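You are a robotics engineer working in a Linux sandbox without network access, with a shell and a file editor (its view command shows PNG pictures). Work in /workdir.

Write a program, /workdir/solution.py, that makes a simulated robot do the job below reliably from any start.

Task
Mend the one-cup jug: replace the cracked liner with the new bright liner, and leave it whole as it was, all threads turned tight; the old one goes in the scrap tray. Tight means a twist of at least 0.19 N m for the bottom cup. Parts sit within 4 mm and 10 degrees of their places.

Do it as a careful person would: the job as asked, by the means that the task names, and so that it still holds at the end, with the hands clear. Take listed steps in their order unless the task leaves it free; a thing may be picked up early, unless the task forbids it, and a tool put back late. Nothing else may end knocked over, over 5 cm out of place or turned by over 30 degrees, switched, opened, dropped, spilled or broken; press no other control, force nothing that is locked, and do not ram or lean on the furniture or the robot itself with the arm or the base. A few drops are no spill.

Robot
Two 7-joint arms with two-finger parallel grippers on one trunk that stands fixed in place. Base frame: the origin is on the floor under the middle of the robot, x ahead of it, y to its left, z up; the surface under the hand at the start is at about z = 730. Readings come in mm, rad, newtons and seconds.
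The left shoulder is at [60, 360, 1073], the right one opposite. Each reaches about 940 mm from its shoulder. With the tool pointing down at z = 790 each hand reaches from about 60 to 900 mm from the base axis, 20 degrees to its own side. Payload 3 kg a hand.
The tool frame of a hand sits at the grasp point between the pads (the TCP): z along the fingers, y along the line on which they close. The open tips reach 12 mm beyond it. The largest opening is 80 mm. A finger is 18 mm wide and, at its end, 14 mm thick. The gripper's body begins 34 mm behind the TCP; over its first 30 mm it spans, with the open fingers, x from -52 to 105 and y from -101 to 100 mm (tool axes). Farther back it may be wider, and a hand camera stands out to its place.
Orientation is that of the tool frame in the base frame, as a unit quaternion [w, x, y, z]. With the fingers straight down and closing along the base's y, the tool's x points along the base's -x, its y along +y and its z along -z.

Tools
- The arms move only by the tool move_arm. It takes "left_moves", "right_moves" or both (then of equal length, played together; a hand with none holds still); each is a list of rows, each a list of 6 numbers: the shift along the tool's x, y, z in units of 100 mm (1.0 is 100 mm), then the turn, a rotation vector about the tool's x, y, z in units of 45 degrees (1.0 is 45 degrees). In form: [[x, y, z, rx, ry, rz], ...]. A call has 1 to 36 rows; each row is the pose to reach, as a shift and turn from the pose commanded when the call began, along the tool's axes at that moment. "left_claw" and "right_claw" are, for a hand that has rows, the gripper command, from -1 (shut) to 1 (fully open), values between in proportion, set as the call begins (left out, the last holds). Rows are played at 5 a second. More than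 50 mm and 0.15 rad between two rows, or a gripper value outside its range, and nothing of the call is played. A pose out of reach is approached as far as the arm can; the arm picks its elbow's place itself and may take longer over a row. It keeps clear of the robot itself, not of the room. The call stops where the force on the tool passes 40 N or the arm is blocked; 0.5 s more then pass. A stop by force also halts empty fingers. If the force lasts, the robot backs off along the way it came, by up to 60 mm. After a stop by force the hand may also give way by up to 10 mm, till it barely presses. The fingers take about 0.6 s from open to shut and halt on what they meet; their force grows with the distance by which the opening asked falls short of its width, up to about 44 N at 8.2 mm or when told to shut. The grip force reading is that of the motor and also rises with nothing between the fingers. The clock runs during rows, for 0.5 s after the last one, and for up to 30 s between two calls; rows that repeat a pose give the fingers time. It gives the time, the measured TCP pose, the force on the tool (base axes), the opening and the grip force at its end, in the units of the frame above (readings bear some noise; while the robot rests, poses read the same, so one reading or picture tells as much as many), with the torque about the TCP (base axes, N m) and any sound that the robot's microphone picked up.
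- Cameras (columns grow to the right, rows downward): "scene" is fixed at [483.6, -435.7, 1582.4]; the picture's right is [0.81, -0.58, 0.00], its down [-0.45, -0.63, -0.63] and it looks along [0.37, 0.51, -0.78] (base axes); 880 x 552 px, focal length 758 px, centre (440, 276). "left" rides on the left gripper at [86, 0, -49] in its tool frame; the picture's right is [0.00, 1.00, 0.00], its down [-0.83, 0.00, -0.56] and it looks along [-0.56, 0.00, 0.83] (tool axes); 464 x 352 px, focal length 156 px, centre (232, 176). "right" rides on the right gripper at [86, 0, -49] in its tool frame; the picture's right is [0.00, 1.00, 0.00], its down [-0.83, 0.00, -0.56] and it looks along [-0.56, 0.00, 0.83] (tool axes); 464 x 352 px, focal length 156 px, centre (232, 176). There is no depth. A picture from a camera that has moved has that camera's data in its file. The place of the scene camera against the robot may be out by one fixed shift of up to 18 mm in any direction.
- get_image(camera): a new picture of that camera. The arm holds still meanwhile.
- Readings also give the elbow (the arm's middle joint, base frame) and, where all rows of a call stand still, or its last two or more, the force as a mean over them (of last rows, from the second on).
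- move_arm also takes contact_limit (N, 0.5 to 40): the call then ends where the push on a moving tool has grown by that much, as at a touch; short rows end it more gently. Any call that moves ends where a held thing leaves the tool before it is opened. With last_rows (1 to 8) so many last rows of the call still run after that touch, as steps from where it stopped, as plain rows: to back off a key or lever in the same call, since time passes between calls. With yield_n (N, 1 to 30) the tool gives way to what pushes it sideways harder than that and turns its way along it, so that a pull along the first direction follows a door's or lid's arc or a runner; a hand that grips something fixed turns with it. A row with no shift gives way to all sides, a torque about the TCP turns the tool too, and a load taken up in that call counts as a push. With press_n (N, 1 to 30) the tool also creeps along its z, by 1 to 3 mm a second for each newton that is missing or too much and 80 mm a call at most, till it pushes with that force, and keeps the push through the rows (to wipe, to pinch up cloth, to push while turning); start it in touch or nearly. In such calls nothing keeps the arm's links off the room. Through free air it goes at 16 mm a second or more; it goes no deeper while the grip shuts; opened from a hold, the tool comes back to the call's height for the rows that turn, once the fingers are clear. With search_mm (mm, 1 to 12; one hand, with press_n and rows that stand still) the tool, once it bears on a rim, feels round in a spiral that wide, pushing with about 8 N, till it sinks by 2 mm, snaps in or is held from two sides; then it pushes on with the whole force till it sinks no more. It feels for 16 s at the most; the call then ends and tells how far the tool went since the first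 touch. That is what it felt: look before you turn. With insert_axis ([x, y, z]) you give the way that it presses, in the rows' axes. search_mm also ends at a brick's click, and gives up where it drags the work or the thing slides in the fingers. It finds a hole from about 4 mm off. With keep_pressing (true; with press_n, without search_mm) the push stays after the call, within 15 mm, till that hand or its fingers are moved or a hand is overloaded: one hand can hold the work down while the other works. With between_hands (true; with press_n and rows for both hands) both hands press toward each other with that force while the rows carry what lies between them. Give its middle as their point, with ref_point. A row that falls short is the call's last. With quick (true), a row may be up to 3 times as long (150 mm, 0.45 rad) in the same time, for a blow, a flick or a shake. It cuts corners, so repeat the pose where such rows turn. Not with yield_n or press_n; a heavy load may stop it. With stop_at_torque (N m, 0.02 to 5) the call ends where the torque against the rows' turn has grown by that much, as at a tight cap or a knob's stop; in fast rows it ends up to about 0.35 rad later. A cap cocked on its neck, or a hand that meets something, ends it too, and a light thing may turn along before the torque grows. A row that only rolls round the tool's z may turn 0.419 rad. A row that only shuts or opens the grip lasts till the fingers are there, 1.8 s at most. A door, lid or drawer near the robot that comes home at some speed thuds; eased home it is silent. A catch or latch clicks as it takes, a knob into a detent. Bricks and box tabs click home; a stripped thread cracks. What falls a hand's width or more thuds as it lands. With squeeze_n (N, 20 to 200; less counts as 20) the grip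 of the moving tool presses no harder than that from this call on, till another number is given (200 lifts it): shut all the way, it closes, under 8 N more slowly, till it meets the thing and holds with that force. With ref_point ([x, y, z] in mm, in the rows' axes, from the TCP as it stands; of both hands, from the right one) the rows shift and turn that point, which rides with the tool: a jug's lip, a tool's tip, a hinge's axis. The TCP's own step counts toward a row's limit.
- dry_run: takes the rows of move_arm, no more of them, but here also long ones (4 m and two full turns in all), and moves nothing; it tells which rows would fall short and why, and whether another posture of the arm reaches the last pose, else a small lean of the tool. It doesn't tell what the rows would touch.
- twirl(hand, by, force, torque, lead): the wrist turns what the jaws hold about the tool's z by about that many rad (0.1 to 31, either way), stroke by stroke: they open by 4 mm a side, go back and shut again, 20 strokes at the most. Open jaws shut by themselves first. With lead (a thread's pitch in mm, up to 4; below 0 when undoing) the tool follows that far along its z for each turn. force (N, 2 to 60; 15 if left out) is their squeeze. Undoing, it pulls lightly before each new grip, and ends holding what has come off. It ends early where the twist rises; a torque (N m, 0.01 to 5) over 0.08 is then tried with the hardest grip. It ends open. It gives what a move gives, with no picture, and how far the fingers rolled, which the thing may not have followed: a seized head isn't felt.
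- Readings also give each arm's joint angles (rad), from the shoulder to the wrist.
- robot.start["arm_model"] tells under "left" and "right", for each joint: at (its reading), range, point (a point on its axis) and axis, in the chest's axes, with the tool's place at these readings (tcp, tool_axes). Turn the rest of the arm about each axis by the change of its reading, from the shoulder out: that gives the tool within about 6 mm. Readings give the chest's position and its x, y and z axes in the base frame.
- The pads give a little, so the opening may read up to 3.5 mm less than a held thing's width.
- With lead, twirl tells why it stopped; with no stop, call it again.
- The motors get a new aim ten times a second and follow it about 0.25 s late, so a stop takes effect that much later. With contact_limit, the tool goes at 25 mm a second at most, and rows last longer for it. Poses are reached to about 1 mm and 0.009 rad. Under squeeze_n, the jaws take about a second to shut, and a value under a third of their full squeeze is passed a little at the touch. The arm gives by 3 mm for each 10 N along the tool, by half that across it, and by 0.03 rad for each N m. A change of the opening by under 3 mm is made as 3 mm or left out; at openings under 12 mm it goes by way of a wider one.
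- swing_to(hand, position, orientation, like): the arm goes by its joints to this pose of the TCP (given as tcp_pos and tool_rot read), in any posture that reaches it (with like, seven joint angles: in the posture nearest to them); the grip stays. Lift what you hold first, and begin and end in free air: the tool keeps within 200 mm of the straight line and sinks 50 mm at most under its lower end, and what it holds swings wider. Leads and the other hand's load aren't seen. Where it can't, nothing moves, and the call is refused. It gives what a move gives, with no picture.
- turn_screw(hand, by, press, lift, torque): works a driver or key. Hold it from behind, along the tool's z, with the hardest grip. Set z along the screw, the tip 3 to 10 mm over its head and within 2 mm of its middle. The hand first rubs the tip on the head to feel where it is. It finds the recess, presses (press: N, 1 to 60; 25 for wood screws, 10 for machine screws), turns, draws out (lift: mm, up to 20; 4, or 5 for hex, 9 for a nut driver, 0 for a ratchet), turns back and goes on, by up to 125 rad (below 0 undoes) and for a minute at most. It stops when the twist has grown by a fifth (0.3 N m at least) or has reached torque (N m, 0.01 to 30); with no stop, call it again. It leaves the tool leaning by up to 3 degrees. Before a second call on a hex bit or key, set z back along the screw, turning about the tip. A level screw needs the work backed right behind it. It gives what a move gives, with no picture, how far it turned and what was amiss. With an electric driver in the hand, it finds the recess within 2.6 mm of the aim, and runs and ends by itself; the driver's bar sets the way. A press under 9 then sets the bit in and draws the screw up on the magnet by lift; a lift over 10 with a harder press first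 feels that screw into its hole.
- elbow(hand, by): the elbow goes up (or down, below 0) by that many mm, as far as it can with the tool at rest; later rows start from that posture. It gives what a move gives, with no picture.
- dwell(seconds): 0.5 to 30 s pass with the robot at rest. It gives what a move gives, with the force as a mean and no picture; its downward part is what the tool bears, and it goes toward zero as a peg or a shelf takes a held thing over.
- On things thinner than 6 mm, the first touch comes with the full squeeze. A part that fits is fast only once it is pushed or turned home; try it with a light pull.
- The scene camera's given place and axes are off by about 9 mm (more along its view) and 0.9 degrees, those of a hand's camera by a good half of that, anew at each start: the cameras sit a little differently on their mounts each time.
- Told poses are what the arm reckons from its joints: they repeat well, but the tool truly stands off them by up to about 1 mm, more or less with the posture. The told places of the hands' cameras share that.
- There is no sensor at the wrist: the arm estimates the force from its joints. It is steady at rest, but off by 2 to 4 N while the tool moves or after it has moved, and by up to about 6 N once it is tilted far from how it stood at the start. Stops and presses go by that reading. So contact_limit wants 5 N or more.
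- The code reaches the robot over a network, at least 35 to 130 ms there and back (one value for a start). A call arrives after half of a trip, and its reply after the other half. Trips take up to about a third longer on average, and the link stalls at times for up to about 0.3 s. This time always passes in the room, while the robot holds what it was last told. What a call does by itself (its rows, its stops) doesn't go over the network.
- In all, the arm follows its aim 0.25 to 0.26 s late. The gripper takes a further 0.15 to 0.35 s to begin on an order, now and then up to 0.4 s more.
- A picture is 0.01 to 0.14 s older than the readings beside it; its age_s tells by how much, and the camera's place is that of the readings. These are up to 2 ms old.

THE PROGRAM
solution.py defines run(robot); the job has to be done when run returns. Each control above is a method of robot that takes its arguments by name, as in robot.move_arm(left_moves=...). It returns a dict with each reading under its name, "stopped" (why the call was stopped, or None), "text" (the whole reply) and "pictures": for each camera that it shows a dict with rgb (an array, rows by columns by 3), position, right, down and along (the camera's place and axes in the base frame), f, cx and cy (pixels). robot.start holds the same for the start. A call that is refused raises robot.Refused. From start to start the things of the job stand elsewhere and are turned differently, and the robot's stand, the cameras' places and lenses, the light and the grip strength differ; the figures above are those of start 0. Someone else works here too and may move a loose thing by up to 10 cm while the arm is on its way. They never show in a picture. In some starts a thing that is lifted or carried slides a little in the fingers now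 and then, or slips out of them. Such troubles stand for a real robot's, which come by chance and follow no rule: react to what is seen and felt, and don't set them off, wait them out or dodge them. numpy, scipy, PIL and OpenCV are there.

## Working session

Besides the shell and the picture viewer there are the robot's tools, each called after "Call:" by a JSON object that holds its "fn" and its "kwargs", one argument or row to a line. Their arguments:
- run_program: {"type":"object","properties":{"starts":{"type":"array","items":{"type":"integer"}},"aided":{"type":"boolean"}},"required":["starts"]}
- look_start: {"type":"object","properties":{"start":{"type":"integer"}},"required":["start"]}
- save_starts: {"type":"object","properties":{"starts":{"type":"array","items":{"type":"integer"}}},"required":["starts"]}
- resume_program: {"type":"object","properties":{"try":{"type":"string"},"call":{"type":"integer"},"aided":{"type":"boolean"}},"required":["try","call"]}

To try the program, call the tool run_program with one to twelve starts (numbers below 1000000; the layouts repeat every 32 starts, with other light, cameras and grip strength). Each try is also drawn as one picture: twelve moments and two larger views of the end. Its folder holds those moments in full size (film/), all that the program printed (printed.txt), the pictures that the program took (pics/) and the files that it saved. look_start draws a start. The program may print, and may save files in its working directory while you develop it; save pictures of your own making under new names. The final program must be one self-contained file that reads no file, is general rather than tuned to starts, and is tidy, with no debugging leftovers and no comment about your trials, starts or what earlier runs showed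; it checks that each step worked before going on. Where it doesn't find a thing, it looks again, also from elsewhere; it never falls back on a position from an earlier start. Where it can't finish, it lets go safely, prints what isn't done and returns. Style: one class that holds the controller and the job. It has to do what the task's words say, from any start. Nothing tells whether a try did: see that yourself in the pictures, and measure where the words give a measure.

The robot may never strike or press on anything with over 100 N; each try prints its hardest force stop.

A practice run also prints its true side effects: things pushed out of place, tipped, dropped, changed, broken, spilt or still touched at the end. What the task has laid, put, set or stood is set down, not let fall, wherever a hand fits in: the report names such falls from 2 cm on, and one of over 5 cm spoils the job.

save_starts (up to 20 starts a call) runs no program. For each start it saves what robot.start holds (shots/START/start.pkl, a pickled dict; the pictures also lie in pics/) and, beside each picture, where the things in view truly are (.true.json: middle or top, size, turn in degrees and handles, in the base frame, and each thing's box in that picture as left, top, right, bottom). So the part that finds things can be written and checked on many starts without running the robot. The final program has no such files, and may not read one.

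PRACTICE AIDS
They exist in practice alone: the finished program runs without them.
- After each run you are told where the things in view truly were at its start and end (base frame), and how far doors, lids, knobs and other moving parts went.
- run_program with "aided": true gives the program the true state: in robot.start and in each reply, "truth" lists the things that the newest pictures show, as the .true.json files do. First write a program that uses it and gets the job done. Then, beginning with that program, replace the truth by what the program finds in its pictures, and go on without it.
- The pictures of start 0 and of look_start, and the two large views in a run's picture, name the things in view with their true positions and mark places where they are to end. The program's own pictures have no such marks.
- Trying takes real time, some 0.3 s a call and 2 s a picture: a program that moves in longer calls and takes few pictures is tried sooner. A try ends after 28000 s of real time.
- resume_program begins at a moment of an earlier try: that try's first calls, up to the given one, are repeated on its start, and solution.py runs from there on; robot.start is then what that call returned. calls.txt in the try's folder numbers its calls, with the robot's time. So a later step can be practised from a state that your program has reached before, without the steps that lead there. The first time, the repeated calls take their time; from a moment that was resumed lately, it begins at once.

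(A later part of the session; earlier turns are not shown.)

```bash
cd /workdir; ls; ls dev src; cat src/10_head.py src/20_control.py
```

```text
dev
pics
runs
shots
solution.py
src
start0
dev:
base.py
build.sh
c1.py
c2.py
col.py
db.py
e1.py
e10.py
e11.py
e12.py
e13.py
e14.py
e15.py
e16.py
e17.py
e18.py
e2.py
e3.py
e4.py
e5.py
e6.py
e7.py
e8.py
e9.py
lay.py
lg.sh
mont.py
off.py
p1.py
show.py
spy.py
t1.py
t2.py
t3.py
t4.py
t5.py
t6.py
t7.py
vt.py

src:
10_head.py
20_control.py
30_vision.py
40_plan.py
50_job.py
"""Mend the one-cup jug.

The left hand takes off the bottom cup, the pressure pad and the tip cap, draws the cracked liner out through the
centring ring and passes it to the right hand, which lays it in the scrap tray. The left hand then puts in the
bright liner, refits the parts and turns the cup tight. A part that is moved or slips is looked for, stood up again
if need be, and the step is begun anew. Lengths are in mm and angles in degrees, in the base frame.
"""
import contextlib
import itertools
from types import SimpleNamespace

import cv2
import numpy as np
from scipy.optimize import least_squares
from scipy.signal import fftconvolve
from scipy.spatial import ConvexHull
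from scipy.spatial.transform import Rotation

Setback = InterruptedError  # a step went wrong and is begun again
GiveUp = RuntimeError       # the job cannot be finished

X, Y, Z = UPRIGHT = np.eye(3)
norm = np.linalg.norm


def turn(axis, degrees):
    return Rotation.from_rotvec(np.radians(degrees) * np.asarray(axis, float)).as_matrix()


def tool(yaw=0, lean=0, roll=0):
    """A hand that points down, turned by yaw, leant about its closing line (camera up) and rolled sideways."""
    return turn(Z, yaw) @ turn(Y, 180 + lean) @ turn(X, roll)


def heading(vector):
    return np.degrees(np.arctan2(vector[1], vector[0]))


def wrap(degrees):
    return (degrees + 180) % 360 - 180


def unit(vector):
    return vector / max(norm(vector), 1e-9)


def at(point, z):
    return np.array([point[0], point[1], z], float)


def apart(one, other):
    return norm(at(one, 0) - at(other, 0))


def best(results):
    """Of some results that each begin with a score, the highest."""
    return max(results, key=lambda result: result[0])


def circle(radius, count=48):
    angle = np.linspace(0, 2 * np.pi, count, endpoint=False)
    return radius * np.c_[np.cos(angle), np.sin(angle), np.zeros(count)]


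def lathe(*profile):
    """Points on a turned solid, from pairs of height and radius."""
    return np.vstack([circle(radius) + height * Z for height, radius in profile])


def grid(xs, ys, zs):
    return np.stack(np.meshgrid(xs, ys, zs, indexing="ij"), axis=-1).reshape(-1, 3).astype(float)


# The robot. Each wrist turns about equally far to both sides of its middle yaw.
OTHER = {"left": "right", "right": "left"}
SHOULDER = {"left": np.array([60, 360, 1073]), "right": np.array([60, -360, 1073])}
HOME = {"left": np.array([470, 340, 1060]), "right": np.array([470, -340, 1060])}
MIDDLE_YAW = {"left": -60, "right": 60}
EASY_POSTURE = [0, 0, 0, 2.1, 0, 1.1, 0]
FINGER = np.vstack([grid((-9, 0, 9), (0, thick / 2, thick), [z]) for z, thick in ((12, 14), (-8, 14), (-21, 22))])
PALM = np.vstack([grid((-20, 0, 20), np.linspace(-101, 101, 21), [-34]),
                  grid((-32, 32), np.linspace(-101, 101, 21), (-64, -100)),
                  grid((-52, -40), range(-40, 41, 20), (-43, -100)), grid((45, 60, 75, 90, 102), (-15, 0, 15), [-41]),
                  circle(50, 16) - 110 * Z, circle(55, 16) - 210 * Z])

# The work place: heights, and the stand with the jug in it about the jug's axis. The leaflet's shelf is behind it.
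TABLE, TRAY_FLOOR, LOOK_FROM = 730.0, 734.0, 1020.0
STAND = [grid((-62, 62), (-74, 74), [742]), lathe((828, 55)), lathe((862, 31)), grid((-38, 38), (-76, 0), [850])]
SHELF_BEHIND, SHELF_TOP, LEAFLET_SLOPE, WORK_RADIUS = 152, 840, 1.39, 400
BETWEEN_ARMS = np.array([520, -40, 0])

# Outlines about each thing's middle, with the closed end along +z.
LINER = lathe((-69, 18.5), (-32, 23.5), (48, 23.5), (56, 19.5), (61, 8))
SHAPE = {
    "cup": lathe((-34.2, 33), (19, 33), (34.2, 25.5)),
    "pad": lathe((-8, 18), (-7, 19), (7, 19), (8, 18)),
    "cap": lathe((-6, 7), (5.3, 7), (6, 6.3)),
    "ring": lathe((-5.5, 29), (5, 29), (5.5, 28.5)),
    "old liner": LINER,
    "new liner": LINER,
    "tray": np.vstack([corner + circle(6, 12) for corner in grid((-89, 89), (-49, 49), (-17.5, 17.5))]),
}

# A part is held at a point `along` its axis, `depth` beyond the TCP or up to `slack` more; `seat` is the height of
# its middle on the jug, where it goes over the part named by `over`. The cup sinks to CUP_TIGHT as it is turned.
PART = {
    "cup": SimpleNamespace(width=66, along=5, depth=0, slack=12, squeeze=30, seat=892, over="ring"),
    "pad": SimpleNamespace(width=38, along=0, depth=7, slack=4.5, squeeze=20, seat=892, over="cap"),
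    "cap": SimpleNamespace(width=14, along=0, depth=7.5, slack=4.2, squeeze=20, seat=890, over="ring"),
    "ring": SimpleNamespace(width=58, along=0, depth=8, slack=4, squeeze=20, seat=867.5, over="new liner"),
    "old liner": SimpleNamespace(width=47, along=45.5, depth=8, slack=10, squeeze=30, seat=823, over="ring"),
    "new liner": SimpleNamespace(width=47, along=45.5, depth=8, slack=10, squeeze=30, seat=823, over="ring"),
}
ASSEMBLY = ("new liner", "ring", "cap", "pad", "cup")
CUP_TIGHT, PITCH, TIGHT_TWIST = 884.5, 3.0, 0.5
OUTLINE = 48  # points at which an outline is compared with a picture


class JugMender:
    """The controller and the job."""

    def __init__(self, robot):
        self.robot = robot
        self.state = robot.start
        self.mount = {hand: np.zeros(6) for hand in OTHER}  # how each camera sits off its told place and axes
        self.jug = None    # the jug's axis
        self.things = {}   # middle and turn of each thing that is not in a hand
        self.load = {}     # for a hand that holds a thing: its name, and its middle and turn in the tool's frame
        self.tumbled = {}  # things that may lie any way up, with the views in which they were found
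        self.fitted = 0    # how many parts of the assembly are back in the jug
        self.setbacks = 0

    # ---------------------------------------------------------------- moving

    def pose(self, hand):
        w, x, y, z = self.state[hand + "_tool_rot"]
        return np.array(self.state[hand + "_tcp_pos"], float), Rotation.from_quat([x, y, z, w]).as_matrix()

    def play(self, hand, rows, **options):
        """Plays rows and tells whether they were stopped. A load that is gone is a setback."""
        self.state = self.robot.move_arm(**{hand + "_moves": np.asarray(rows, float).tolist()}, **options)
        stopped = self.state["stopped"] or ""
        if hand in self.load:
            name = self.load[hand][0]
            if "left the tool" in stopped or self.state[hand + "_width"] < 0.6 * PART[name].width:
                self.unload(hand)
                self.tumbled[name] = []
                raise Setback(f"the {name} slipped out of the fingers")
        return bool(stopped)

    def unload(self, hand):
        position, rot = self.pose(hand)
        name, offset, turned = self.load.pop(hand)
        self.things[name] = position + rot @ offset, rot @ turned

    def jaws(self, hand, opening, **options):
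        self.play(hand, np.zeros((3, 6)), **{hand + "_claw": min(opening / 40 - 1, 1)}, **options)

    def grip(self, hand, name, squeeze=None):
        """Shuts the fingers and tells whether it is the part that they hold; if not, they open again."""
        part = PART[name]
        self.jaws(hand, 0, squeeze_n=squeeze or part.squeeze)
        if 0.75 * part.width < self.state[hand + "_width"] < part.width + 3:
            return True
        self.jaws(hand, part.width + 20)
        return False

    @staticmethod
    def angles(hand, rot):
        """A tool's turn as a swing from pointing down (x, y) and a yaw within the wrist's range (z)."""
        swing = unit(np.cross(-Z, rot[:, 2])) * np.degrees(np.arccos(np.clip(-rot[2, 2], -1, 1)))
        yaw = heading(-turn(swing, -1) @ rot[:, 0])
        return at(swing, MIDDLE_YAW[hand] + wrap(yaw - MIDDLE_YAW[hand]))

    def path(self, hand, position, rot, step):
        start, first = self.pose(hand)
        begin = self.angles(hand, first)
        change = self.angles(hand, rot) - begin
        count = int(max(norm(position - start) / step, (norm(change[:2]) + abs(change[2])) / 7.5)) + 1
        shares = np.arange(1, count + 1)[:, None] / count
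        return [(place, turn(at(angles, 0), 1) @ tool(angles[2]))
                for place, angles in zip(start + shares * (position - start), begin + shares * change)]

    def rows(self, hand, poses):
        start, first = self.pose(hand)
        return [[*((position - start) @ first / 100).tolist(),
                 *(Rotation.from_matrix(first.T @ rot).as_rotvec() / (np.pi / 4)).tolist()] for position, rot in poses]

    def move(self, hand, position, rot=None, opening=None):
        """Goes straight to a pose through free air."""
        rot = self.pose(hand)[1] if rot is None else rot
        poses = self.path(hand, position, rot, 20 if hand in self.load else 35)
        claw = {} if opening is None else {hand + "_claw": min(opening / 40 - 1, 1)}
        for k in range(0, len(poses), 22):
            rows = self.rows(hand, poses[k:k + 22])
            if self.play(hand, rows + rows[-1:], **claw):
                raise Setback(f"the {hand} hand was stopped on its way")
        if norm(self.pose(hand)[0] - position) > 8:
            raise Setback(f"the {hand} hand fell short")

    def feel(self, hand, position, rot, step=2.5):
        """Goes to a pose or to a touch, and tells how far above the pose the hand has ended."""
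        step = max(step, norm(position - self.pose(hand)[0]) / 34)
        rows = self.rows(hand, self.path(hand, position, rot, step))
        self.play(hand, rows + rows[-1:], contact_limit=7)
        return self.pose(hand)[0][2] - position[2]

    def lower(self, hand, position, rot, allowance, step=2.5):
        """Like feel, but tries once more after an early touch, as the force reading drifts on the move."""
        if self.feel(hand, position, rot, step) > allowance:
            self.move(hand, self.pose(hand)[0] + 4 * Z, rot)
            self.feel(hand, position, rot, step)
        return self.pose(hand)[0][2] - position[2]

    def roll(self, degrees, step=20, lead=0, **options):
        """Rolls the left hand clockwise about its own axis, sinking by lead for each turn."""
        angles = np.linspace(0, degrees, int(abs(degrees) / step) + 2)[1:]
        return self.play("left", [[0, 0, lead * angle / 36000, 0, 0, angle / 45] for angle in angles], **options)

    def cruising_height(self, hand, rot):
        """The height at which the hand and its load pass over everything while they turn to rot."""
        points = self.hand_points(80)
        if hand in self.load:
            points = np.vstack([points, self.load_points(hand)])
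        hang = max(-(points @ turned[2]).min() for _, turned in self.path(hand, self.pose(hand)[0], rot, 20))
        tops = [self.points(name)[:, 2].max() for name in self.things if name not in self.tumbled]
        return max([875, *tops]) + 22 + hang

    def cruise(self, hand, position, rot, opening=None):
        """Goes up, across and down to a pose."""
        start, height = self.pose(hand)[0], self.cruising_height(hand, rot)
        if start[2] < height - 5:
            self.move(hand, at(start, height))
        self.move(hand, at(position, max(height, position[2])), rot, opening)
        if position[2] < height - 1:
            self.move(hand, position, rot)

    def twisted(self, hand):
        """Whether the arm's shoulder has wound itself up, as it does in the course of many moves."""
        return abs(self.state[hand + "_joint angles"][0]) > 1.4

    def withdraw(self, hand):
        """Takes an empty hand home and untwists its arm."""
        if hand not in self.load and norm(self.pose(hand)[0] - HOME[hand]) > 20:
            self.cruise(hand, HOME[hand], tool())
            if self.twisted(hand):
                self.state = self.robot.swing_to(hand=hand, position=HOME[hand].tolist(), orientation=[0, 0, 1, 0],
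                                                 like=EASY_POSTURE)

    def travel(self, hand, position, rot, opening=None):
        """Cruises to a pose, with the other hand out of the way."""
        self.withdraw(OTHER[hand])
        if self.twisted(hand):
            self.withdraw(hand)
        self.cruise(hand, position, rot, opening)
```

```bash
cd /workdir; cat src/30_vision.py
```

```text
    # ---------------------------------------------------------------- seeing

    def look(self, hand):
        """A picture balanced so that the grey table reads 1, with its camera's data."""
        picture = self.robot.get_image(camera=hand)["pictures"][hand]
        rgb = np.asarray(picture["rgb"], np.float32)
        upper = rgb[:220].reshape(-1, 3)
        grey = upper[np.ptp(upper, axis=1) <= 0.08 * upper.sum(axis=1)]
        level = np.percentile(grey if len(grey) > 500 else upper, 60, axis=0).astype(np.float32)
        return {"hand": hand, "rgb": rgb / np.maximum(level, 1), "position": np.array(picture["position"], float),
                "axes": np.array([picture["right"], picture["down"], picture["along"]], float),
                "f": picture["f"], "middle": np.array([picture["cx"], picture["cy"]]) - 0.5}

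    @staticmethod
    def coloured(name, rgb):
        """Which of these pixels have the thing's colour."""
        total = rgb.sum(axis=-1) + 0.03
        light, red, yellow = total / 3, (rgb[..., 0] - rgb[..., 1]) / total, (rgb[..., 1] - rgb[..., 2]) / total
        tint = np.hypot(red, yellow)
        return {
            "cup": (light < 0.45) & (tint * light < 0.04),
            "pad": (yellow > 0.15) & (red < 0.11) & (light > 0.25),
            "cap": (red > 0.22) & (light > 0.2),
            "tray": (red > 0.24) & (light > 0.15),
            "ring": (red < -0.09) & (yellow < -0.06) & (light > 0.2),
            "old liner": (abs(red - 0.065) < 0.055) & (abs(yellow - 0.04) < 0.033) & (red + yellow > 0.04) & (light > 0.3),
            "new liner": (light > 1.25) & (tint < 0.06),
            "table": (light > 0.55) & (light < 1.4) & (tint < 0.035),
        }[name]

    def camera(self, view):
        """Place and axes of a view's camera, corrected for how it sits on its mount."""
        mount = self.mount[view["hand"]]
        return view["position"] + mount[:3] @ view["axes"], Rotation.from_rotvec(mount[3:]).as_matrix() @ view["axes"]

    def project(self, view, points):
        position, axes = self.camera(view)
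        local = (points - position) @ axes.T
        return view["f"] * local[..., :2] / np.maximum(local[..., 2:], 5) + view["middle"]

    @staticmethod
    def sample(view, pixels):
        """Colours at a table of pixel places; those outside the picture are not numbers."""
        return cv2.remap(view["rgb"], pixels.astype(np.float32), None, cv2.INTER_LINEAR, borderValue=(np.nan,) * 3)

    def colours(self, view, points):
        return self.sample(view, self.project(view, points)[None])[0]

    def edges(self, view, name, centre, rot, reach):
        """Pairs points of the expected outline with the edge of the thing's colour, within reach pixels across it.

        Gives the points (in the thing's axes), the outline's normals and the edges' places along those normals.
        """
        pixels = self.project(view, centre + SHAPE[name] @ rot.T)
        loop = ConvexHull(pixels, qhull_options="QJ").vertices
        loop = np.append(loop, loop[0])
        sides = np.diff(pixels[loop], axis=0)
        run = np.append(0, np.cumsum(norm(sides, axis=1)))
        stations = (np.arange(OUTLINE) + 0.5) / OUTLINE * run[-1]
        points = np.column_stack([np.interp(stations, run, column) for column in SHAPE[name][loop].T])
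        normals = sides[np.searchsorted(run, stations) - 1][:, ::-1] * [1, -1]
        normals /= norm(normals, axis=1, keepdims=True)
        expected = self.project(view, centre + points @ rot.T)
        offsets = np.arange(-reach - 3, reach + 3.1, 0.5)
        rgb = self.sample(view, expected[:, None] + offsets[:, None] * normals[:, None])
        inside = np.cumsum(self.coloured(name, rgb), axis=1)
        k = np.arange(6, len(offsets) - 6)
        step = (2 * inside[:, k] - inside[:, k - 5] - inside[:, k + 5]) / 5
        peak = np.argmax(step - 0.1 * np.abs(offsets[k]) / reach, axis=1)
        rows = np.arange(OUTLINE)
        across = rgb[rows[:, None], k[peak, None] + np.arange(-4, 6)]
        contrast = across[:, 0] - across[:, -1]
        share = np.einsum("nkc,nc->nk", across - across[:, -1:], contrast) / (np.sum(contrast ** 2, 1)[:, None] + 1e-6)
        shift = offsets[k[peak] - 4] + 0.5 * (share.clip(0, 1).sum(axis=1) - 0.5)
        found = (step[rows, peak] >= 0.7) & np.isfinite(shift)
        return points[found], normals[found], (np.sum(expected * normals, axis=1) + shift)[found]

    def fit(self, name, views, centre, rot, shift=(10, 10, 0), spin=(0, 0, 0), tune=False):
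        """Lays the thing's outline on the views. Gives the share of outline that agrees, its middle and its turn.

        It may shift and spin by about so much along the base's axes; tune also adjusts the camera's mount.
        """
        hand = views[0]["hand"]
        scale, mount = np.r_[shift, spin, [5.0 * tune] * 3, [0.01 * tune] * 3], self.mount[hand]
        guess = np.zeros(np.count_nonzero(scale))

        def apply(guess):
            change = scale.copy()
            change[scale > 0] *= guess
            self.mount[hand] = mount + change[6:]
            return centre + change[:3], turn(change[3:6], 1) @ rot

        def misses(guess, pairs):
            middle, turned = apply(guess)
            return np.concatenate([np.sum(self.project(view, middle + points @ turned.T) * normals, axis=1) - places
                                   for view, (points, normals, places) in zip(views, pairs)])

        for reach in (14, 10, 5, 3, 3):
            pairs = [self.edges(view, name, *apply(guess), reach) for view in views]
            guess = least_squares(lambda g: np.r_[misses(g, pairs), 0.5 * g], guess, f_scale=0.2 * reach, xtol=1e-3,
                                  loss="soft_l1" if reach > 3 else "cauchy", ftol=1e-3, max_nfev=12).x
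        blur = 3 if "liner" in name else 1.5  # a liner's edge mirrors what is round it
        return np.exp(-(misses(guess, pairs) / blur) ** 2).sum() / (OUTLINE * len(views)), *apply(guess)

    def sight_lines(self, view, name):
        """For each patch of the thing's colour: the direction to it, and its radius as seen from 1 mm away."""
        position, axes = self.camera(view)
        mask = self.coloured(name, cv2.GaussianBlur(view["rgb"], (3, 3), 0)).astype(np.uint8)
        mask = cv2.morphologyEx(mask, cv2.MORPH_CLOSE, np.ones((5, 5) if name == "new liner" else (3, 3)))
        if "liner" not in name:
            cv2.drawContours(mask, cv2.findContours(mask, cv2.RETR_EXTERNAL, cv2.CHAIN_APPROX_NONE)[0], -1, 1, -1)
        size = int(np.ptp(SHAPE[name], axis=0).min() / 10) * 2 + 1
        mask = cv2.morphologyEx(mask, cv2.MORPH_OPEN, cv2.getStructuringElement(cv2.MORPH_ELLIPSE, (size, size)))
        _, _, stats, middles = cv2.connectedComponentsWithStats(mask)
        for area, pixel in zip(stats[1:, cv2.CC_STAT_AREA], middles[1:]):
            local = unit(np.append((pixel - view["middle"]) / view["f"], 1))
            yield local @ axes, np.sqrt(area / np.pi * local[2] ** 3) / view["f"]

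    def likeness(self, name, views, centre, rot):
        """A quick measure of a pose: how much of the thing's colour is within its outline and not round it."""
        shares = []
        for view in views:
            pixels, middle = self.project(view, centre + SHAPE[name] @ rot.T), self.project(view, centre)
            rim = cv2.convexHull(pixels.astype(np.float32))[:, 0] - middle
            shares.append(self.coloured(name, self.sample(view, middle + np.multiply.outer((0.75, 1.3), rim))).mean(1))
        return np.mean(shares, axis=0) @ [1, -1]

    def level(self, name, centre, rot):
        """The height of a thing's middle if it rests on the jug, in the tray or on the table."""
        if self.jug is None:
            return CUP_TIGHT
        if rot is UPRIGHT and apart(centre, self.jug) < 15:
            return PART[name].seat
        in_tray = name != "tray" and self.outside(self.footprint(self.points("tray")), centre) < 0
        return (TRAY_FLOOR if in_tray else TABLE) - (SHAPE[name] @ rot[2]).min()

    def guesses(self, name, views):
        """For each patch of the thing's colour and each way that it may rest: likeness, middle and turn."""
        origin, sizes = self.camera(views[-1])[0], np.sort(np.ptp(SHAPE[name], axis=0)) / 2
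        rots, raised = [UPRIGHT], np.zeros(1)
        if name == "tray":
            rots = [turn(Z, yaw) for yaw in range(0, 180, 20)]
        elif name in self.tumbled:
            rots += [turn(Z, yaw) @ turn(Y, 90) for yaw in range(0, 360, 20)] + [turn(Y, 180)] * (name == "cup")
            raised = np.arange(0, 165, 8)
        for (ray, span), rot in itertools.product(self.sight_lines(views[-1], name), rots):
            ranges = (self.level(name, np.zeros(3), rot) + raised - origin[2]) / ray[2]
            fitting = (ranges < 600) & (ranges * span > 0.6 * sizes[0]) & (ranges * span < 1.5 * sizes[1:].mean())
            if fitting.any():
                yield best((self.likeness(name, views, centre, rot), centre, rot)
                           for centre in origin + np.outer(ranges[fitting], ray))

    def dome(self, views, around, span, height=851):
        """Finds the standing mirror liner by the rim of its top, which all views have to show in one place."""
        steps, spokes = np.arange(-span - 25, span + 26), np.arange(-25, 26)[:, None] + 1j * np.arange(-25, 26)
        plane = at(around, height) + grid(steps, steps, [0]).reshape(len(steps), -1, 3)
        rim, scores = np.exp(-2j * np.angle(spokes)) * np.clip(3.25 - abs(abs(spokes) - 21.75), 0, 1), []
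        for view in views:
            light = np.nan_to_num(self.sample(view, self.project(view, plane)).mean(axis=2), nan=1)
            slope = np.tensordot([1, 1j], np.gradient(cv2.GaussianBlur(light, (0, 0), 1)), 1)
            scores.append(fftconvolve(slope ** 2 / (abs(slope) ** 2 + 0.001), rim / abs(rim).sum(), "valid").real)
        places = plane[25:-25, 25:-25]
        distance = norm((places - self.jug)[..., :2], axis=-1)
        score = scores[-1] * (cv2.dilate(scores[0], np.ones((11, 11))) > 0.3)
        score *= (places[..., 0] < self.jug[0] + SHELF_BEHIND - 15) & (distance > 60) & (distance < WORK_RADIUS)
        peak = score >= 0.95 * score.max()
        return score.max(), at(np.median(places[peak], axis=0), TABLE - LINER[:, 2].min()), UPRIGHT

    def jug_filled(self, view):
        """Whether a liner hides the far inside of the ring."""
        wall = at(self.jug + 24 * unit(at(self.jug - view["position"], 0)), PART["ring"].seat) + circle(2)
        return self.coloured("ring", self.colours(view, wall)).mean() < 0.3

    def identify(self, name, views):
        """The thing's pose that agrees best with the views, with the measure of that agreement."""
        results, unsure = [(0, np.zeros(3), UPRIGHT)], 0 if self.mount[views[0]["hand"]].any() else 8
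        if name == "new liner":
            results.append(self.dome(views, views[-1]["position"], 260))
        for likeness, centre, rot in sorted(self.guesses(name, views), key=lambda guess: -guess[0])[:6]:
            level, spin = self.level(name, centre, rot), 20 * (name == "tray" or abs(rot[2, 2]) < 0.9)
            if likeness > 0.2 and abs(centre[2] - level) < 18:
                results.append(self.fit(name, views, at(centre, level), rot, (10, 10, unsure), (0, 0, spin)))
            if likeness > 0.2 and name in self.tumbled:
                agreement, centre, rot = self.fit(name, views, centre, rot, (10, 10, 10), (15, 15, 15))
                results.append(((agreement - 0.1) * ((centre + SHAPE[name] @ rot.T)[:, 2].min() > TABLE - 5), centre, rot))
        return best(results)

    def stereo(self, hand, spot):
        """Two views of a spot from side by side, as nearly above it as the arm can reach."""
        position = self.within(hand, at(spot + 36 * X, LOOK_FROM))
        aside = self.within(hand, position + np.copysign(80, SHOULDER[hand][1] - position[1]) * Y)
        self.travel(hand, aside, tool(), None if hand in self.load else 80)
        first = self.look(hand)
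        self.move(hand, position, tool())
        return [first, self.look(hand)]

    def locate(self, name, near=None):
        """Finds a thing: where it was last or is likely to be, and failing that all over the table."""
        near = self.things[name][0] if near is None else near
        elsewhere = sorted(grid((380, 540, 700), range(-400, 561, 160), [0]), key=lambda spot: apart(spot, near))
        for spot in [near] + elsewhere:
            for _ in range(3):
                views = self.stereo("right" if name == "tray" or spot[1] < -130 else "left", spot)
                agreement, centre, rot = self.identify(name, views)
                if agreement < 0.4:
                    break
                if apart(centre, spot) < 100:
                    self.things[name] = centre, rot
                    if name in self.tumbled:
                        self.tumbled[name] = views
                    return
                spot = centre
        raise GiveUp(f"the {name} is nowhere to be seen")

    def orbit(self, hand, centre):
        """Views of a thing from all round."""
        views = []
        for share in (-1, 0, 1, 2):
            self.travel(hand, at(self.within(hand, centre), 955 if share else LOOK_FROM), tool(share * MIDDLE_YAW[hand]))
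            views.append(self.look(hand))
        return views

    def calibrate(self, hand, name, height):
        """Finds how the hand's camera sits, and the exact place of a level thing whose height is known."""
        centre, rot = self.things.pop(name)
        self.mount[hand] = np.zeros(6)
        self.things[name] = at(centre, height), turn(Z, heading(rot[:, 0]))
        agreement, *pose = self.fit(name, self.orbit(hand, centre), *self.things.pop(name),
                                    spin=(0, 0, 20 * (name == "tray")), tune=True)
        if agreement < 0.55:
            self.mount[hand] = np.zeros(6)
            raise Setback(f"the views of the {name} do not agree")
        self.things[name] = tuple(pose)

    def confirm(self, hand, name, least=0.4):
        """Looks at a thing from close by, corrects its place and tells whether that was about right."""
        view, (centre, rot) = self.look(hand), self.things[name]
        if "liner" in name and self.on_jug(name):
            result = self.jug_filled(view), centre, rot
        elif name == "new liner" and rot[2, 2] > 0.97:
            result = self.dome([view], centre, 14, height=855)
        elif name in self.tumbled:
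            result = self.identify(name, self.tumbled[name] + [view])
        else:
            result = self.fit(name, [view], centre, rot, spin=(0, 0, 20 * (name == "tray")))
        agreement, seen, turned = result
        if agreement < least:
            raise Setback(f"the {name} is not where it was")
        if name in self.tumbled and name in ("pad", "cap"):
            turned = self.closed_end(view, name, seen, turned)
        self.things[name] = seen, turned
        return apart(seen, centre) < 6 and turned[:, 2] @ rot[:, 2] > 0.97

    def closed_end(self, view, name, centre, rot):
        """The part's turn with the right end closed, going by whether the face in view has a dark bore."""
        if rot[:, 2] @ (self.camera(view)[0] - centre) < 0:
            rot = rot @ turn(Y, 180)
        face, radius = centre + rot[:, 2] * SHAPE[name][:, 2].max(), PART[name].width / 2
        middle, rim = (self.colours(view, face + circle(share * radius) @ rot.T).mean(axis=1) for share in (0.2, 0.7))
        return rot @ turn(Y, 180) if middle.mean() < 0.85 * np.median(rim) else rot

    def gauge(self, hand):
        """Looks how far the load has slid down in the fingers, and gives the view."""
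        view, (position, rot), (name, offset, turned) = self.look(hand), self.pose(hand), self.load[hand]
        if name in ("cup", "pad", "cap"):
            agreement, centre, _ = self.fit(name, [view], position + rot @ offset, rot @ turned, (0, 0, 5))
            if agreement > 0.2:
                self.load[hand] = name, (centre - position) @ rot, turned
        return view
```

```bash
cd /workdir; cat src/40_plan.py src/50_job.py
```

```text
    # ---------------------------------------------------------------- planning

    def points(self, name):
        centre, rot = self.things[name]
        return centre + SHAPE[name] @ rot.T

    def load_points(self, hand):
        name, offset, turned = self.load[hand]
        return offset + SHAPE[name] @ turned.T

    @staticmethod
    def hand_points(opening):
        finger = FINGER + min(opening, 80) / 2 * Y
        return np.vstack([finger, finger * [1, -1, 1], PALM])

    @staticmethod
    def footprint(points):
        return ConvexHull(points[:, :2], qhull_options="QJ").equations

    @staticmethod
    def outside(footprint, points):
        """How far points are outside a footprint; below zero within it."""
        return (points[..., :2] @ footprint[:, :2].T + footprint[:, 2]).max(axis=-1)

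    def obstacles(self, without=None):
        """What stands on the table: footprint, top, and how far in from the footprint's edge it is solid."""
        solids = [(points + self.jug, np.inf) for points in STAND]
        solids += [(self.points(name), 3 if name == "tray" else np.inf) for name in self.things if name != without]
        solids.append((self.points("tray") * [1, 1, 0] + TRAY_FLOOR * Z, np.inf))
        return [(self.footprint(points), points[:, 2].max(), wall) for points, wall in solids]

    def headroom(self, points, obstacles, gap=4):
        """How far these points have to rise to be clear of the table, the shelf and the obstacles."""
        behind = points[:, 0] - self.jug[0] - SHELF_BEHIND + gap + 2
        tops = np.where(behind > 0, SHELF_TOP + LEAFLET_SLOPE * behind, TABLE)
        for footprint, top, wall in obstacles:
            distance = self.outside(footprint, points)
            tops = np.where((distance < gap) & (distance > -wall - gap), np.maximum(tops, top), tops)
        return max((tops - points[:, 2]).max() + 0.5, 0)

    @staticmethod
    def within(hand, point):
        """The nearest place to a point over which the hand can point straight down."""
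        return point + max(apart(point, SHOULDER[hand]) - 783, 0) * unit(at(SHOULDER[hand] - point, 0))

    def reaches(self, hand, position, rot):
        """Whether the wrist has room to turn and the arm is long enough, at this pose and high above it."""
        wrists = np.array([position, at(position, 1020)]) - 210 * rot[:, 2] - SHOULDER[hand]
        stretch = np.hypot(wrists @ rot[:, 2], norm(wrists @ rot[:, :2], axis=1) - 88)
        return stretch.max() < 714 and abs(self.angles(hand, rot)[2] - MIDDLE_YAW[hand]) < 126

    def first_possible(self, hand, poses):
        """The first of these poses that the arm can come down to, if any."""
        for position, rot in itertools.islice(poses, 30):
            above = at(position, max(self.cruising_height(hand, rot), position[2]))
            rows = self.rows(hand, self.path(hand, above, rot, 60)[::-2][::-1] + [(position, rot)])
            if "fall short" not in self.robot.dry_run(**{hand + "_moves": rows})["text"]:
                return position, rot
        return None

    @staticmethod
    def next_tilt(name, axis):
        """How a part is to be set down: upright, but on its side if it is upside down or ready for the tray."""
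        return 90 if axis[2] < -0.7 or name == "old liner" and axis[2] < 0.7 else 0

    @staticmethod
    def lean_for(axis, tilt):
        """The handier of the two leans at which an axis, given in the tool's frame, has this tilt."""
        angle = np.degrees(np.arctan2(axis[0], -axis[2]))
        return min(wrap(angle + np.array([-tilt, tilt])), key=lambda lean: abs(lean - 13))

    def plan_grip(self, hand, name):
        """The plainest clear pose in which to take a part so that it can be set down as it should be."""
        part, (centre, rot), obstacles = PART[name], self.things[name], self.obstacles(name)
        axis, options = rot[:, 2], []
        fingers = np.vstack([self.hand_points(part.width + gap) for gap in (0, 20)])
        tilt = self.next_tilt(name, axis)
        point = centre + part.along * (Z * (axis[2] < -0.7) if tilt else axis)
        yaws = range(0, 360, 15) if abs(axis[2]) > 0.985 else heading(axis) + np.array([0, 180])
        for yaw, lean in itertools.product(yaws, range(-32, 61, 4)):
            grip = tool(yaw, lean)
            depth = max(part.depth, ((point - self.points(name)) @ grip[:, 2]).max() - 31)
            position = point - depth * grip[:, 2]
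            if self.reaches(hand, position, grip):
                rise = self.headroom(position + fingers @ grip.T, obstacles)
                awkward = max(abs(self.lean_for(axis @ grip, tilt) - 13) - 41, 0)
                if depth - part.depth + rise <= part.slack:
                    cost = 40 * awkward + 10 * rise + 6 * abs(lean) + abs(wrap(yaw))
                    options.append((cost, position + rise * Z, grip))
        return self.first_possible(hand, (option[1:] for option in sorted(options, key=lambda option: option[0])))

    def resting(self, hand, spot, rot, opening, obstacles):
        """Where the tool is when its load rests on a spot, and how much higher the obstacles hold it."""
        body = self.load_points(hand) @ rot.T
        position = spot - at(rot @ self.load[hand][1], body[:, 2].min())
        return position, self.headroom(position + np.vstack([body, self.hand_points(opening) @ rot.T]), obstacles)

    def plan_parking(self, hand, near, tilt, covered):
        """The nearest pose in which the load can be set down on the table, well away from other things."""
        name, _, turned = self.load[hand]
        opening, obstacles, ideal = PART[name].width + 20, self.obstacles(), self.lean_for(turned[:, 2], tilt)
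        lean = next((lean for lean in np.arange(ideal, 13, 2 * np.sign(13 - ideal) or 1)
                     if self.resting(hand, at(near, TABLE), tool(0, lean), opening, [])[1] < 5), 13)
        room = 40 + np.ptp(self.load_points(hand) @ tool(0, lean).T, axis=0)[:2].max() / 2
        spots = self.jug + grid(range(-300, -60, 15), range(-330, 331, 15), [TABLE])
        free = self.outside(self.footprint(self.points("tray")), spots) > room + 60
        for footprint, _, _ in obstacles:
            free &= self.outside(footprint, spots) > room
        options = sorted(((spot, yaw) for spot in spots[free] for yaw in range(0, 360, 30)
                          if all(apart(spot, place) > 40 for place in covered)),
                         key=lambda option: apart(option[0], near) + 1.5 * abs(wrap(option[1])))
        poses = ((*self.resting(hand, spot, tool(yaw, lean), opening + 16, obstacles), tool(yaw, lean))
                 for spot, yaw in options)
        return self.first_possible(hand, ((position + rise * Z, rot) for position, rise, rot in poses
                                          if rise < 5 and self.reaches(hand, position, rot)))

    def plan_scrapping(self, hand):
        """The pose in which the liner comes closest to the tray's floor; the hand rolls to keep off the shelf."""
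        (centre, turned), obstacles, options = self.things["tray"], self.obstacles(), []
        for flip, skew, roll, across in itertools.product((0, 180), (-10, 0, 10), range(-35, 36, 5), range(-16, 17, 4)):
            rot = tool(heading(turned[:, 0]) + flip + skew, self.lean_for(self.load[hand][2][:, 2], 90), roll)
            spot = at(centre + across * turned[:, 1], TRAY_FLOOR)
            position, rise = self.resting(hand, spot, rot, PART["old liner"].width + 8, obstacles)
            if rise < 40 and self.reaches(hand, position, rot):
                options.append((8 * rise + abs(roll) + abs(across) + abs(skew), position + rise * Z, rot))
        return self.first_possible(hand, (option[1:] for option in sorted(options, key=lambda option: option[0])))

    def plan_seating(self, hand, aim):
        """The pose in which the load is on its seat, or as near it as the fingers can follow."""
        name, offset, turned = self.load[hand]
        fingers, obstacles, poses = self.hand_points(PART[name].width + 14), self.obstacles(), []
        for yaw in sorted(range(-180, 180, 15), key=abs):
            rot = tool(yaw, self.lean_for(turned[:, 2], 0))
            position = at(aim, PART[name].seat) - rot @ offset
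            rise = self.headroom(position + fingers @ rot.T, obstacles)
            if rise < 15 and self.reaches(hand, position, rot):
                poses.append((position + rise * Z, rot))
        return self.first_possible(hand, poses)

    # ---------------------------------------------------------------- handling

    def pick(self, name, hand="left"):
        """Takes a part with this hand, or with the other if this one cannot. Gives the hand and the tilt to aim for."""
        part = PART[name]
        for _ in range(4):
            plans = ((one, self.plan_grip(one, name)) for one in (hand, OTHER[hand]))
            taker, plan = next((option for option in plans if option[1]), (None, None))
            if not plan:
                raise Setback(f"no hand can get at the {name}")
            (position, rot), expected = plan, self.things[name][0]
            self.travel(taker, at(position, self.points(name)[:, 2].max() + 38), rot, part.width + 20)
            if self.confirm(taker, name):
                break
        else:
            raise Setback(f"the {name} does not keep still")
        centre, turned = self.things[name]
        position = position + centre - expected
        self.move(taker, at(position, self.pose(taker)[0][2] - 12), rot)
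        if self.lower(taker, position, rot, 2.5, step=5) > 2.5:
            raise Setback(f"something is in the way to the {name}")
        if not self.grip(taker, name):
            self.move(taker, position + 1.5 * Z, rot)
            if not self.grip(taker, name):
                raise Setback(f"the fingers did not close on the {name}")
        del self.things[name]
        self.tumbled.pop(name, None)
        self.load[taker] = name, (centre - self.pose(taker)[0]) @ rot * [1, 0, 1], rot.T @ turned
        return taker, self.next_tilt(name, turned[:, 2])

    def release(self, hand, opening):
        """Opens the fingers and lifts them off the part."""
        name = self.load[hand][0]
        self.unload(hand)
        self.jaws(hand, opening)
        if name == "cup":  # its shoulder can catch on a pad, and comes free as the pad slides past
            self.feel(hand, at(self.pose(hand)[0], self.points(name)[:, 2].max() - 32), self.pose(hand)[1])
        self.move(hand, at(self.pose(hand)[0], self.points(name)[:, 2].max() + 38))

    def set_down(self, hand, position, rot, opening):
        self.move(hand, position + 20 * Z, rot)
        if self.lower(hand, position - 4 * Z, rot, 7) > 20:
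            raise Setback(f"the {self.load[hand][0]} met something on its way down")
        self.release(hand, opening)

    def park(self, hand, tilt=0, near=None):
        """Sets the load down on bare table in front of the stand."""
        name, covered = self.load[hand][0], []
        near = self.jug + [-130, 60, 0] if near is None else near
        for _ in range(8):
            plan = self.plan_parking(hand, near, tilt, covered)
            if not plan:
                break
            position, rot = plan
            self.travel(hand, at(position, self.cruising_height(hand, rot)), rot)
            spot, held = at(position + rot @ self.load[hand][1], TABLE), rot @ self.load[hand][1]
            view, radius = self.gauge(hand), PART[name].width / 2 + 15
            if self.coloured("table", self.colours(view, spot + lathe((0, radius), (0, radius / 2)))).mean() < 0.85:
                covered.append(spot)
                continue
            self.set_down(hand, position + at((0, 0), (held - rot @ self.load[hand][1])[2]), rot, PART[name].width + 20)
            centre, turned = self.things[name]
            if turned[2, 2] > 0.995:
                self.things[name] = at(centre, TABLE - SHAPE[name][:, 2].min()), UPRIGHT
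            else:
                self.tumbled[name] = []
                self.locate(name)
            return
        raise Setback(f"there is no room to set the {name} down")

    def hand_over(self):
        """Passes the liner that hangs from the left hand to the right hand, which takes it by the middle."""
        name, offset, turned = self.load["left"]
        rot, side = tool(0, self.lean_for(turned[:, 2], 0)), turn(X, 90) @ tool(90)
        middle = at(BETWEEN_ARMS, 990)
        self.travel("left", middle - rot @ offset, rot)
        self.move("right", middle - 140 * Y, side, opening=80)
        try:
            self.move("right", middle, side)
            self.play("left", np.zeros((1, 6)))
            if not self.grip("right", name):
                raise Setback("the right hand did not get the liner")
        except Setback:
            self.move("right", middle - 140 * Y, side)
            raise
        del self.load["left"]
        self.load["right"] = name, np.zeros(3), side.T @ rot @ turned
        self.jaws("left", 70)
        self.move("left", self.pose("left")[0] + 50 * Z)
        self.withdraw("left")

    def seat(self, hand):
        """Lowers the load onto its seat, feeling round for the way in where it bears on an edge."""
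        name = self.load[hand][0]
        aim = self.things[PART[name].over][0]
        aim = aim if apart(aim, self.jug) < 8 else self.jug
        plan = self.plan_seating(hand, aim)
        if plan:
            self.travel(hand, at(plan[0], self.cruising_height(hand, plan[1])), plan[1])
            self.gauge(hand)
            plan = self.plan_seating(hand, aim)
        if not plan:
            raise Setback(f"the {name} cannot be brought over the jug as it is held")
        position, rot = plan
        # The liner and the cup go into or over the loose ring first, and then draw it to the jug's axis.
        centred = position + at(self.jug - aim, 0)
        stages = {"new liner": [(position + 25 * Z, 3), (centred, 3)],
                  "cup": [(position + 8 * Z, 3), (centred - 3 * Z, 8)]}.get(name, [(position - 3 * Z, 7.5)])
        for target, allowance in stages:
            self.feel(hand, at(target, self.pose(hand)[0][2]), rot)
            for offset in np.vstack([np.zeros((2, 3)), circle(1.3, 6), circle(2.6, 8)]):
                if offset.any():
                    self.move(hand, at(target + offset, self.pose(hand)[0][2]), rot)
                if self.feel(hand, target + offset, rot) < allowance:
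                    break
                self.move(hand, self.pose(hand)[0] + 5 * Z, rot)
            else:
                raise Setback(f"the {name} does not go onto its seat")
        self.release(hand, PART[name].width + 14)
        self.things[name] = at(self.things[name][0], PART[name].seat), UPRIGHT

    def stroke(self, degrees, step=20, squeeze=30, **options):
        """Turns the cup along its thread, from a new grip. Tells how many degrees the wrist got."""
        def wrist():
            return np.degrees(self.state["left_joint angles"][6] - middle)

        middle = np.mean(self.robot.start["arm_model"]["left"]["range"][6])
        self.roll(wrist() - np.sign(degrees) * 138)
        height = self.things["cup"][0][2]
        self.move("left", at(self.jug, height + PART["cup"].along), tool(self.angles("left", self.pose("left")[1])[2]))
        if not self.grip("left", "cup", squeeze):
            raise Setback("the fingers did not close on the cup")
        begin = wrist()
        try:
            self.roll(degrees, step, PITCH, **options)
        finally:
            self.jaws("left", 80)
        turned = begin - wrist()
        self.things["cup"] = at(self.jug, np.clip(height - PITCH * turned / 360, CUP_TIGHT, PART["cup"].seat)), UPRIGHT
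        return turned

    def cup_height(self):
        """The height of the cup's middle on the jug, as seen from two sides."""
        views = []
        for yaw in (self.angles("left", self.pose("left")[1])[2], MIDDLE_YAW["left"]):
            self.move("left", at(self.jug, 965), tool(yaw))
            views.append(self.look("left"))
        agreement, centre, _ = self.fit("cup", views, at(self.jug, 888), UPRIGHT, (3, 3, 6))
        if agreement < 0.45 or apart(centre, self.jug) > 4:
            raise Setback("the cup does not sit on the jug")
        self.things["cup"] = at(self.jug, np.clip(centre[2], CUP_TIGHT, PART["cup"].seat)), UPRIGHT
        return centre[2]

    # ---------------------------------------------------------------- the job

    def on_jug(self, name):
        centre = self.things[name][0]
        return apart(centre, self.jug) < 40 and centre[2] > PART[name].seat - 15

    def find_jug(self):
        self.locate("cup", near=BETWEEN_ARMS + [220, 120, 0])
        self.calibrate("left", "cup", CUP_TIGHT)
        self.jug = at(self.things["cup"][0], 0)
        for name in ("pad", "cap", "ring", "old liner"):
            self.things[name] = at(self.jug, PART[name].seat), UPRIGHT

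    def find_tray(self):
        self.locate("tray", near=self.jug + [-60, -220, 0])
        self.calibrate("right", "tray", TABLE - SHAPE["tray"][:, 2].min())

    def find_liner(self):
        self.locate("new liner", near=self.jug + [-80, 140, 0])

    def unscrew(self):
        self.travel("left", at(self.jug, 965), tool(), 80)
        for strokes in (5, 2):
            for _ in range(strokes):
                self.stroke(-258)
            if self.cup_height() > PART["cup"].seat - 2:
                self.things["cup"] = at(self.jug, PART["cup"].seat), UPRIGHT
                return
        raise Setback("the cup does not come loose")

    def take_off(self, name):
        if not self.on_jug(name):
            return
        hand, tilt = self.pick(name)
        if name == "cup":
            position = self.pose(hand)[0]
            self.move(hand, position + 50 * Z)
            if self.coloured("ring", self.colours(self.look(hand), self.points("ring"))).mean() < 0.1:
                self.move(hand, position)
                self.release(hand, 80)
                self.unscrew()
                raise Setback("the jug came along with the cup")
        self.park(hand, tilt)

    def scrap(self):
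        name = "old liner"
        for _ in range(4):
            hand, tilt = self.pick(name, "left" if self.things[name][1][2, 2] > 0.7 else "right")
            if hand == "left" and tilt == 0:
                self.hand_over()
            if "right" in self.load and (hand == "left" or tilt):
                break
            self.park(hand, tilt, BETWEEN_ARMS)
        else:
            raise Setback("the old liner cannot be brought to the tray")
        for _ in range(4):
            plan = self.plan_scrapping("right")
            if not plan:
                raise Setback("the hand does not fit into the tray")
            self.travel("right", at(plan[0], self.cruising_height("right", plan[1])), plan[1])
            expected = self.things["tray"][0]
            try:
                if self.confirm("right", "tray", least=0.2) and apart(self.things["tray"][0], expected) < 3:
                    break
            except Setback:
                self.locate("tray")
        self.set_down("right", *plan, PART[name].width + 8)
        self.tumbled[name] = []
        self.locate(name)
        if self.outside(self.footprint(self.points("tray")), self.points(name)).max() > 3:
            raise Setback("the old liner is not in the tray")
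        del self.things[name], self.tumbled[name]

    def refit(self, name):
        """Brings a part to its seat; one that has fallen over is stood up first."""
        if name == "new liner":
            self.locate(name)
        for _ in range(7):
            hand, tilt = self.pick(name)
            upright = (self.pose(hand)[1] @ self.load[hand][2])[2, 2] > 0.97
            if hand == "left" and upright:
                return self.seat(hand)
            self.park(hand, tilt, None if hand == "left" else BETWEEN_ARMS)
        raise Setback(f"the {name} cannot be stood up")

    def seated(self, name):
        """Looks whether a part is on its seat."""
        self.things[name] = at(self.jug, PART[name].seat), UPRIGHT
        self.tumbled.pop(name, None)
        view_from = at(self.jug, max(self.points(name)[:, 2].max(), 884) + 38)
        if norm(self.pose("left")[0] - view_from) < 40:
            self.move("left", view_from, tool(), 80)
        else:
            self.travel("left", view_from, tool(), 80)
        with contextlib.suppress(Setback):
            if self.confirm("left", name, least=0.35) and apart(self.things[name][0], self.jug) < 4.5:
                return True
        self.tumbled[name] = []
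        return False

    def assemble(self):
        """Puts the parts back in their order; each has to be seen on its seat before the next one comes."""
        while True:
            if self.fitted and not self.seated(ASSEMBLY[self.fitted - 1]):
                self.fitted -= 1
                raise Setback(f"the {ASSEMBLY[self.fitted]} is not on its seat")
            if self.fitted == len(ASSEMBLY):
                return
            name = ASSEMBLY[self.fitted]
            centre, rot = self.things[name]
            if rot[2, 2] < 0.985 or norm(centre - at(self.jug, PART[name].seat)) > 4:
                self.refit(name)
            self.fitted += 1

    def tighten(self):
        """Runs the cup down its thread, then turns on slowly until it holds the twist."""
        self.travel("left", at(self.jug, 965), tool(), 80)
        for _ in range(8):
            if (self.stroke(276, 11, 20, stop_at_torque=0.8 * TIGHT_TWIST) < 230
                    and any(self.stroke(60, 2, 20, stop_at_torque=TIGHT_TWIST) < 8 for _ in range(2))):
                break
        else:
            raise Setback("the cup does not come tight")
        # The jug has turned with the cup until its handle met the stand; this turns it back.
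        if self.grip("left", "cup"):
            self.roll(-28, 5)
        self.jaws("left", 80)
        if self.cup_height() > CUP_TIGHT + 2:
            self.unscrew()
            raise Setback("the cup is cocked on its thread")

    def recover(self):
        """Sets down what the hands hold and looks where the loose things are now."""
        for hand in list(self.load):
            name, _, turned = self.load[hand]
            self.park(hand, self.next_tilt(name, self.pose(hand)[1] @ turned[:, 2]))
        for name in sorted(self.things, key=lambda name: name not in self.tumbled):
            if "liner" in name and name in self.tumbled and self.on_jug(name) and self.seated(name):
                continue
            if name in self.tumbled or name == "tray" or self.jug is not None and not self.on_jug(name):
                self.locate(name)

    def attempt(self, step, *arguments):
        for again in itertools.count():
            try:
                if again:
                    self.recover()
                return step(*arguments)
            except (Setback, self.robot.Refused) as trouble:
                self.setbacks += 1
                if self.setbacks > 12:
                    raise GiveUp(trouble) from trouble
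                print(f"Setback: {trouble}.")

    def leave(self):
        """Sets down whatever is still held and takes both hands clear."""
        for hand in OTHER:
            try:
                if hand in self.load:
                    self.park(hand)
                self.withdraw(hand)
            except (Setback, GiveUp, self.robot.Refused) as trouble:
                print(f"The {hand} hand is not clear: {trouble}.")

    def mend(self):
        steps = [("find the jug", self.find_jug), ("find the tray", self.find_tray),
                 ("unscrew the cup", self.unscrew), ("find the new liner", self.find_liner),
                 *((f"take off the {name}", self.take_off, name) for name in ("cup", "pad", "cap")),
                 ("lay the old liner in the tray", self.scrap), ("put the jug together", self.assemble),
                 ("tighten the cup", self.tighten)]
        try:
            while steps:
                self.attempt(*steps[0][1:])
                del steps[0]
            print("The jug is mended.")
        except GiveUp as trouble:
            print(f"Stopped: {trouble}. Not done: {', '.join(step[0] for step in steps)}.")
        self.leave()


def run(robot):
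    JugMender(robot).mend()
```

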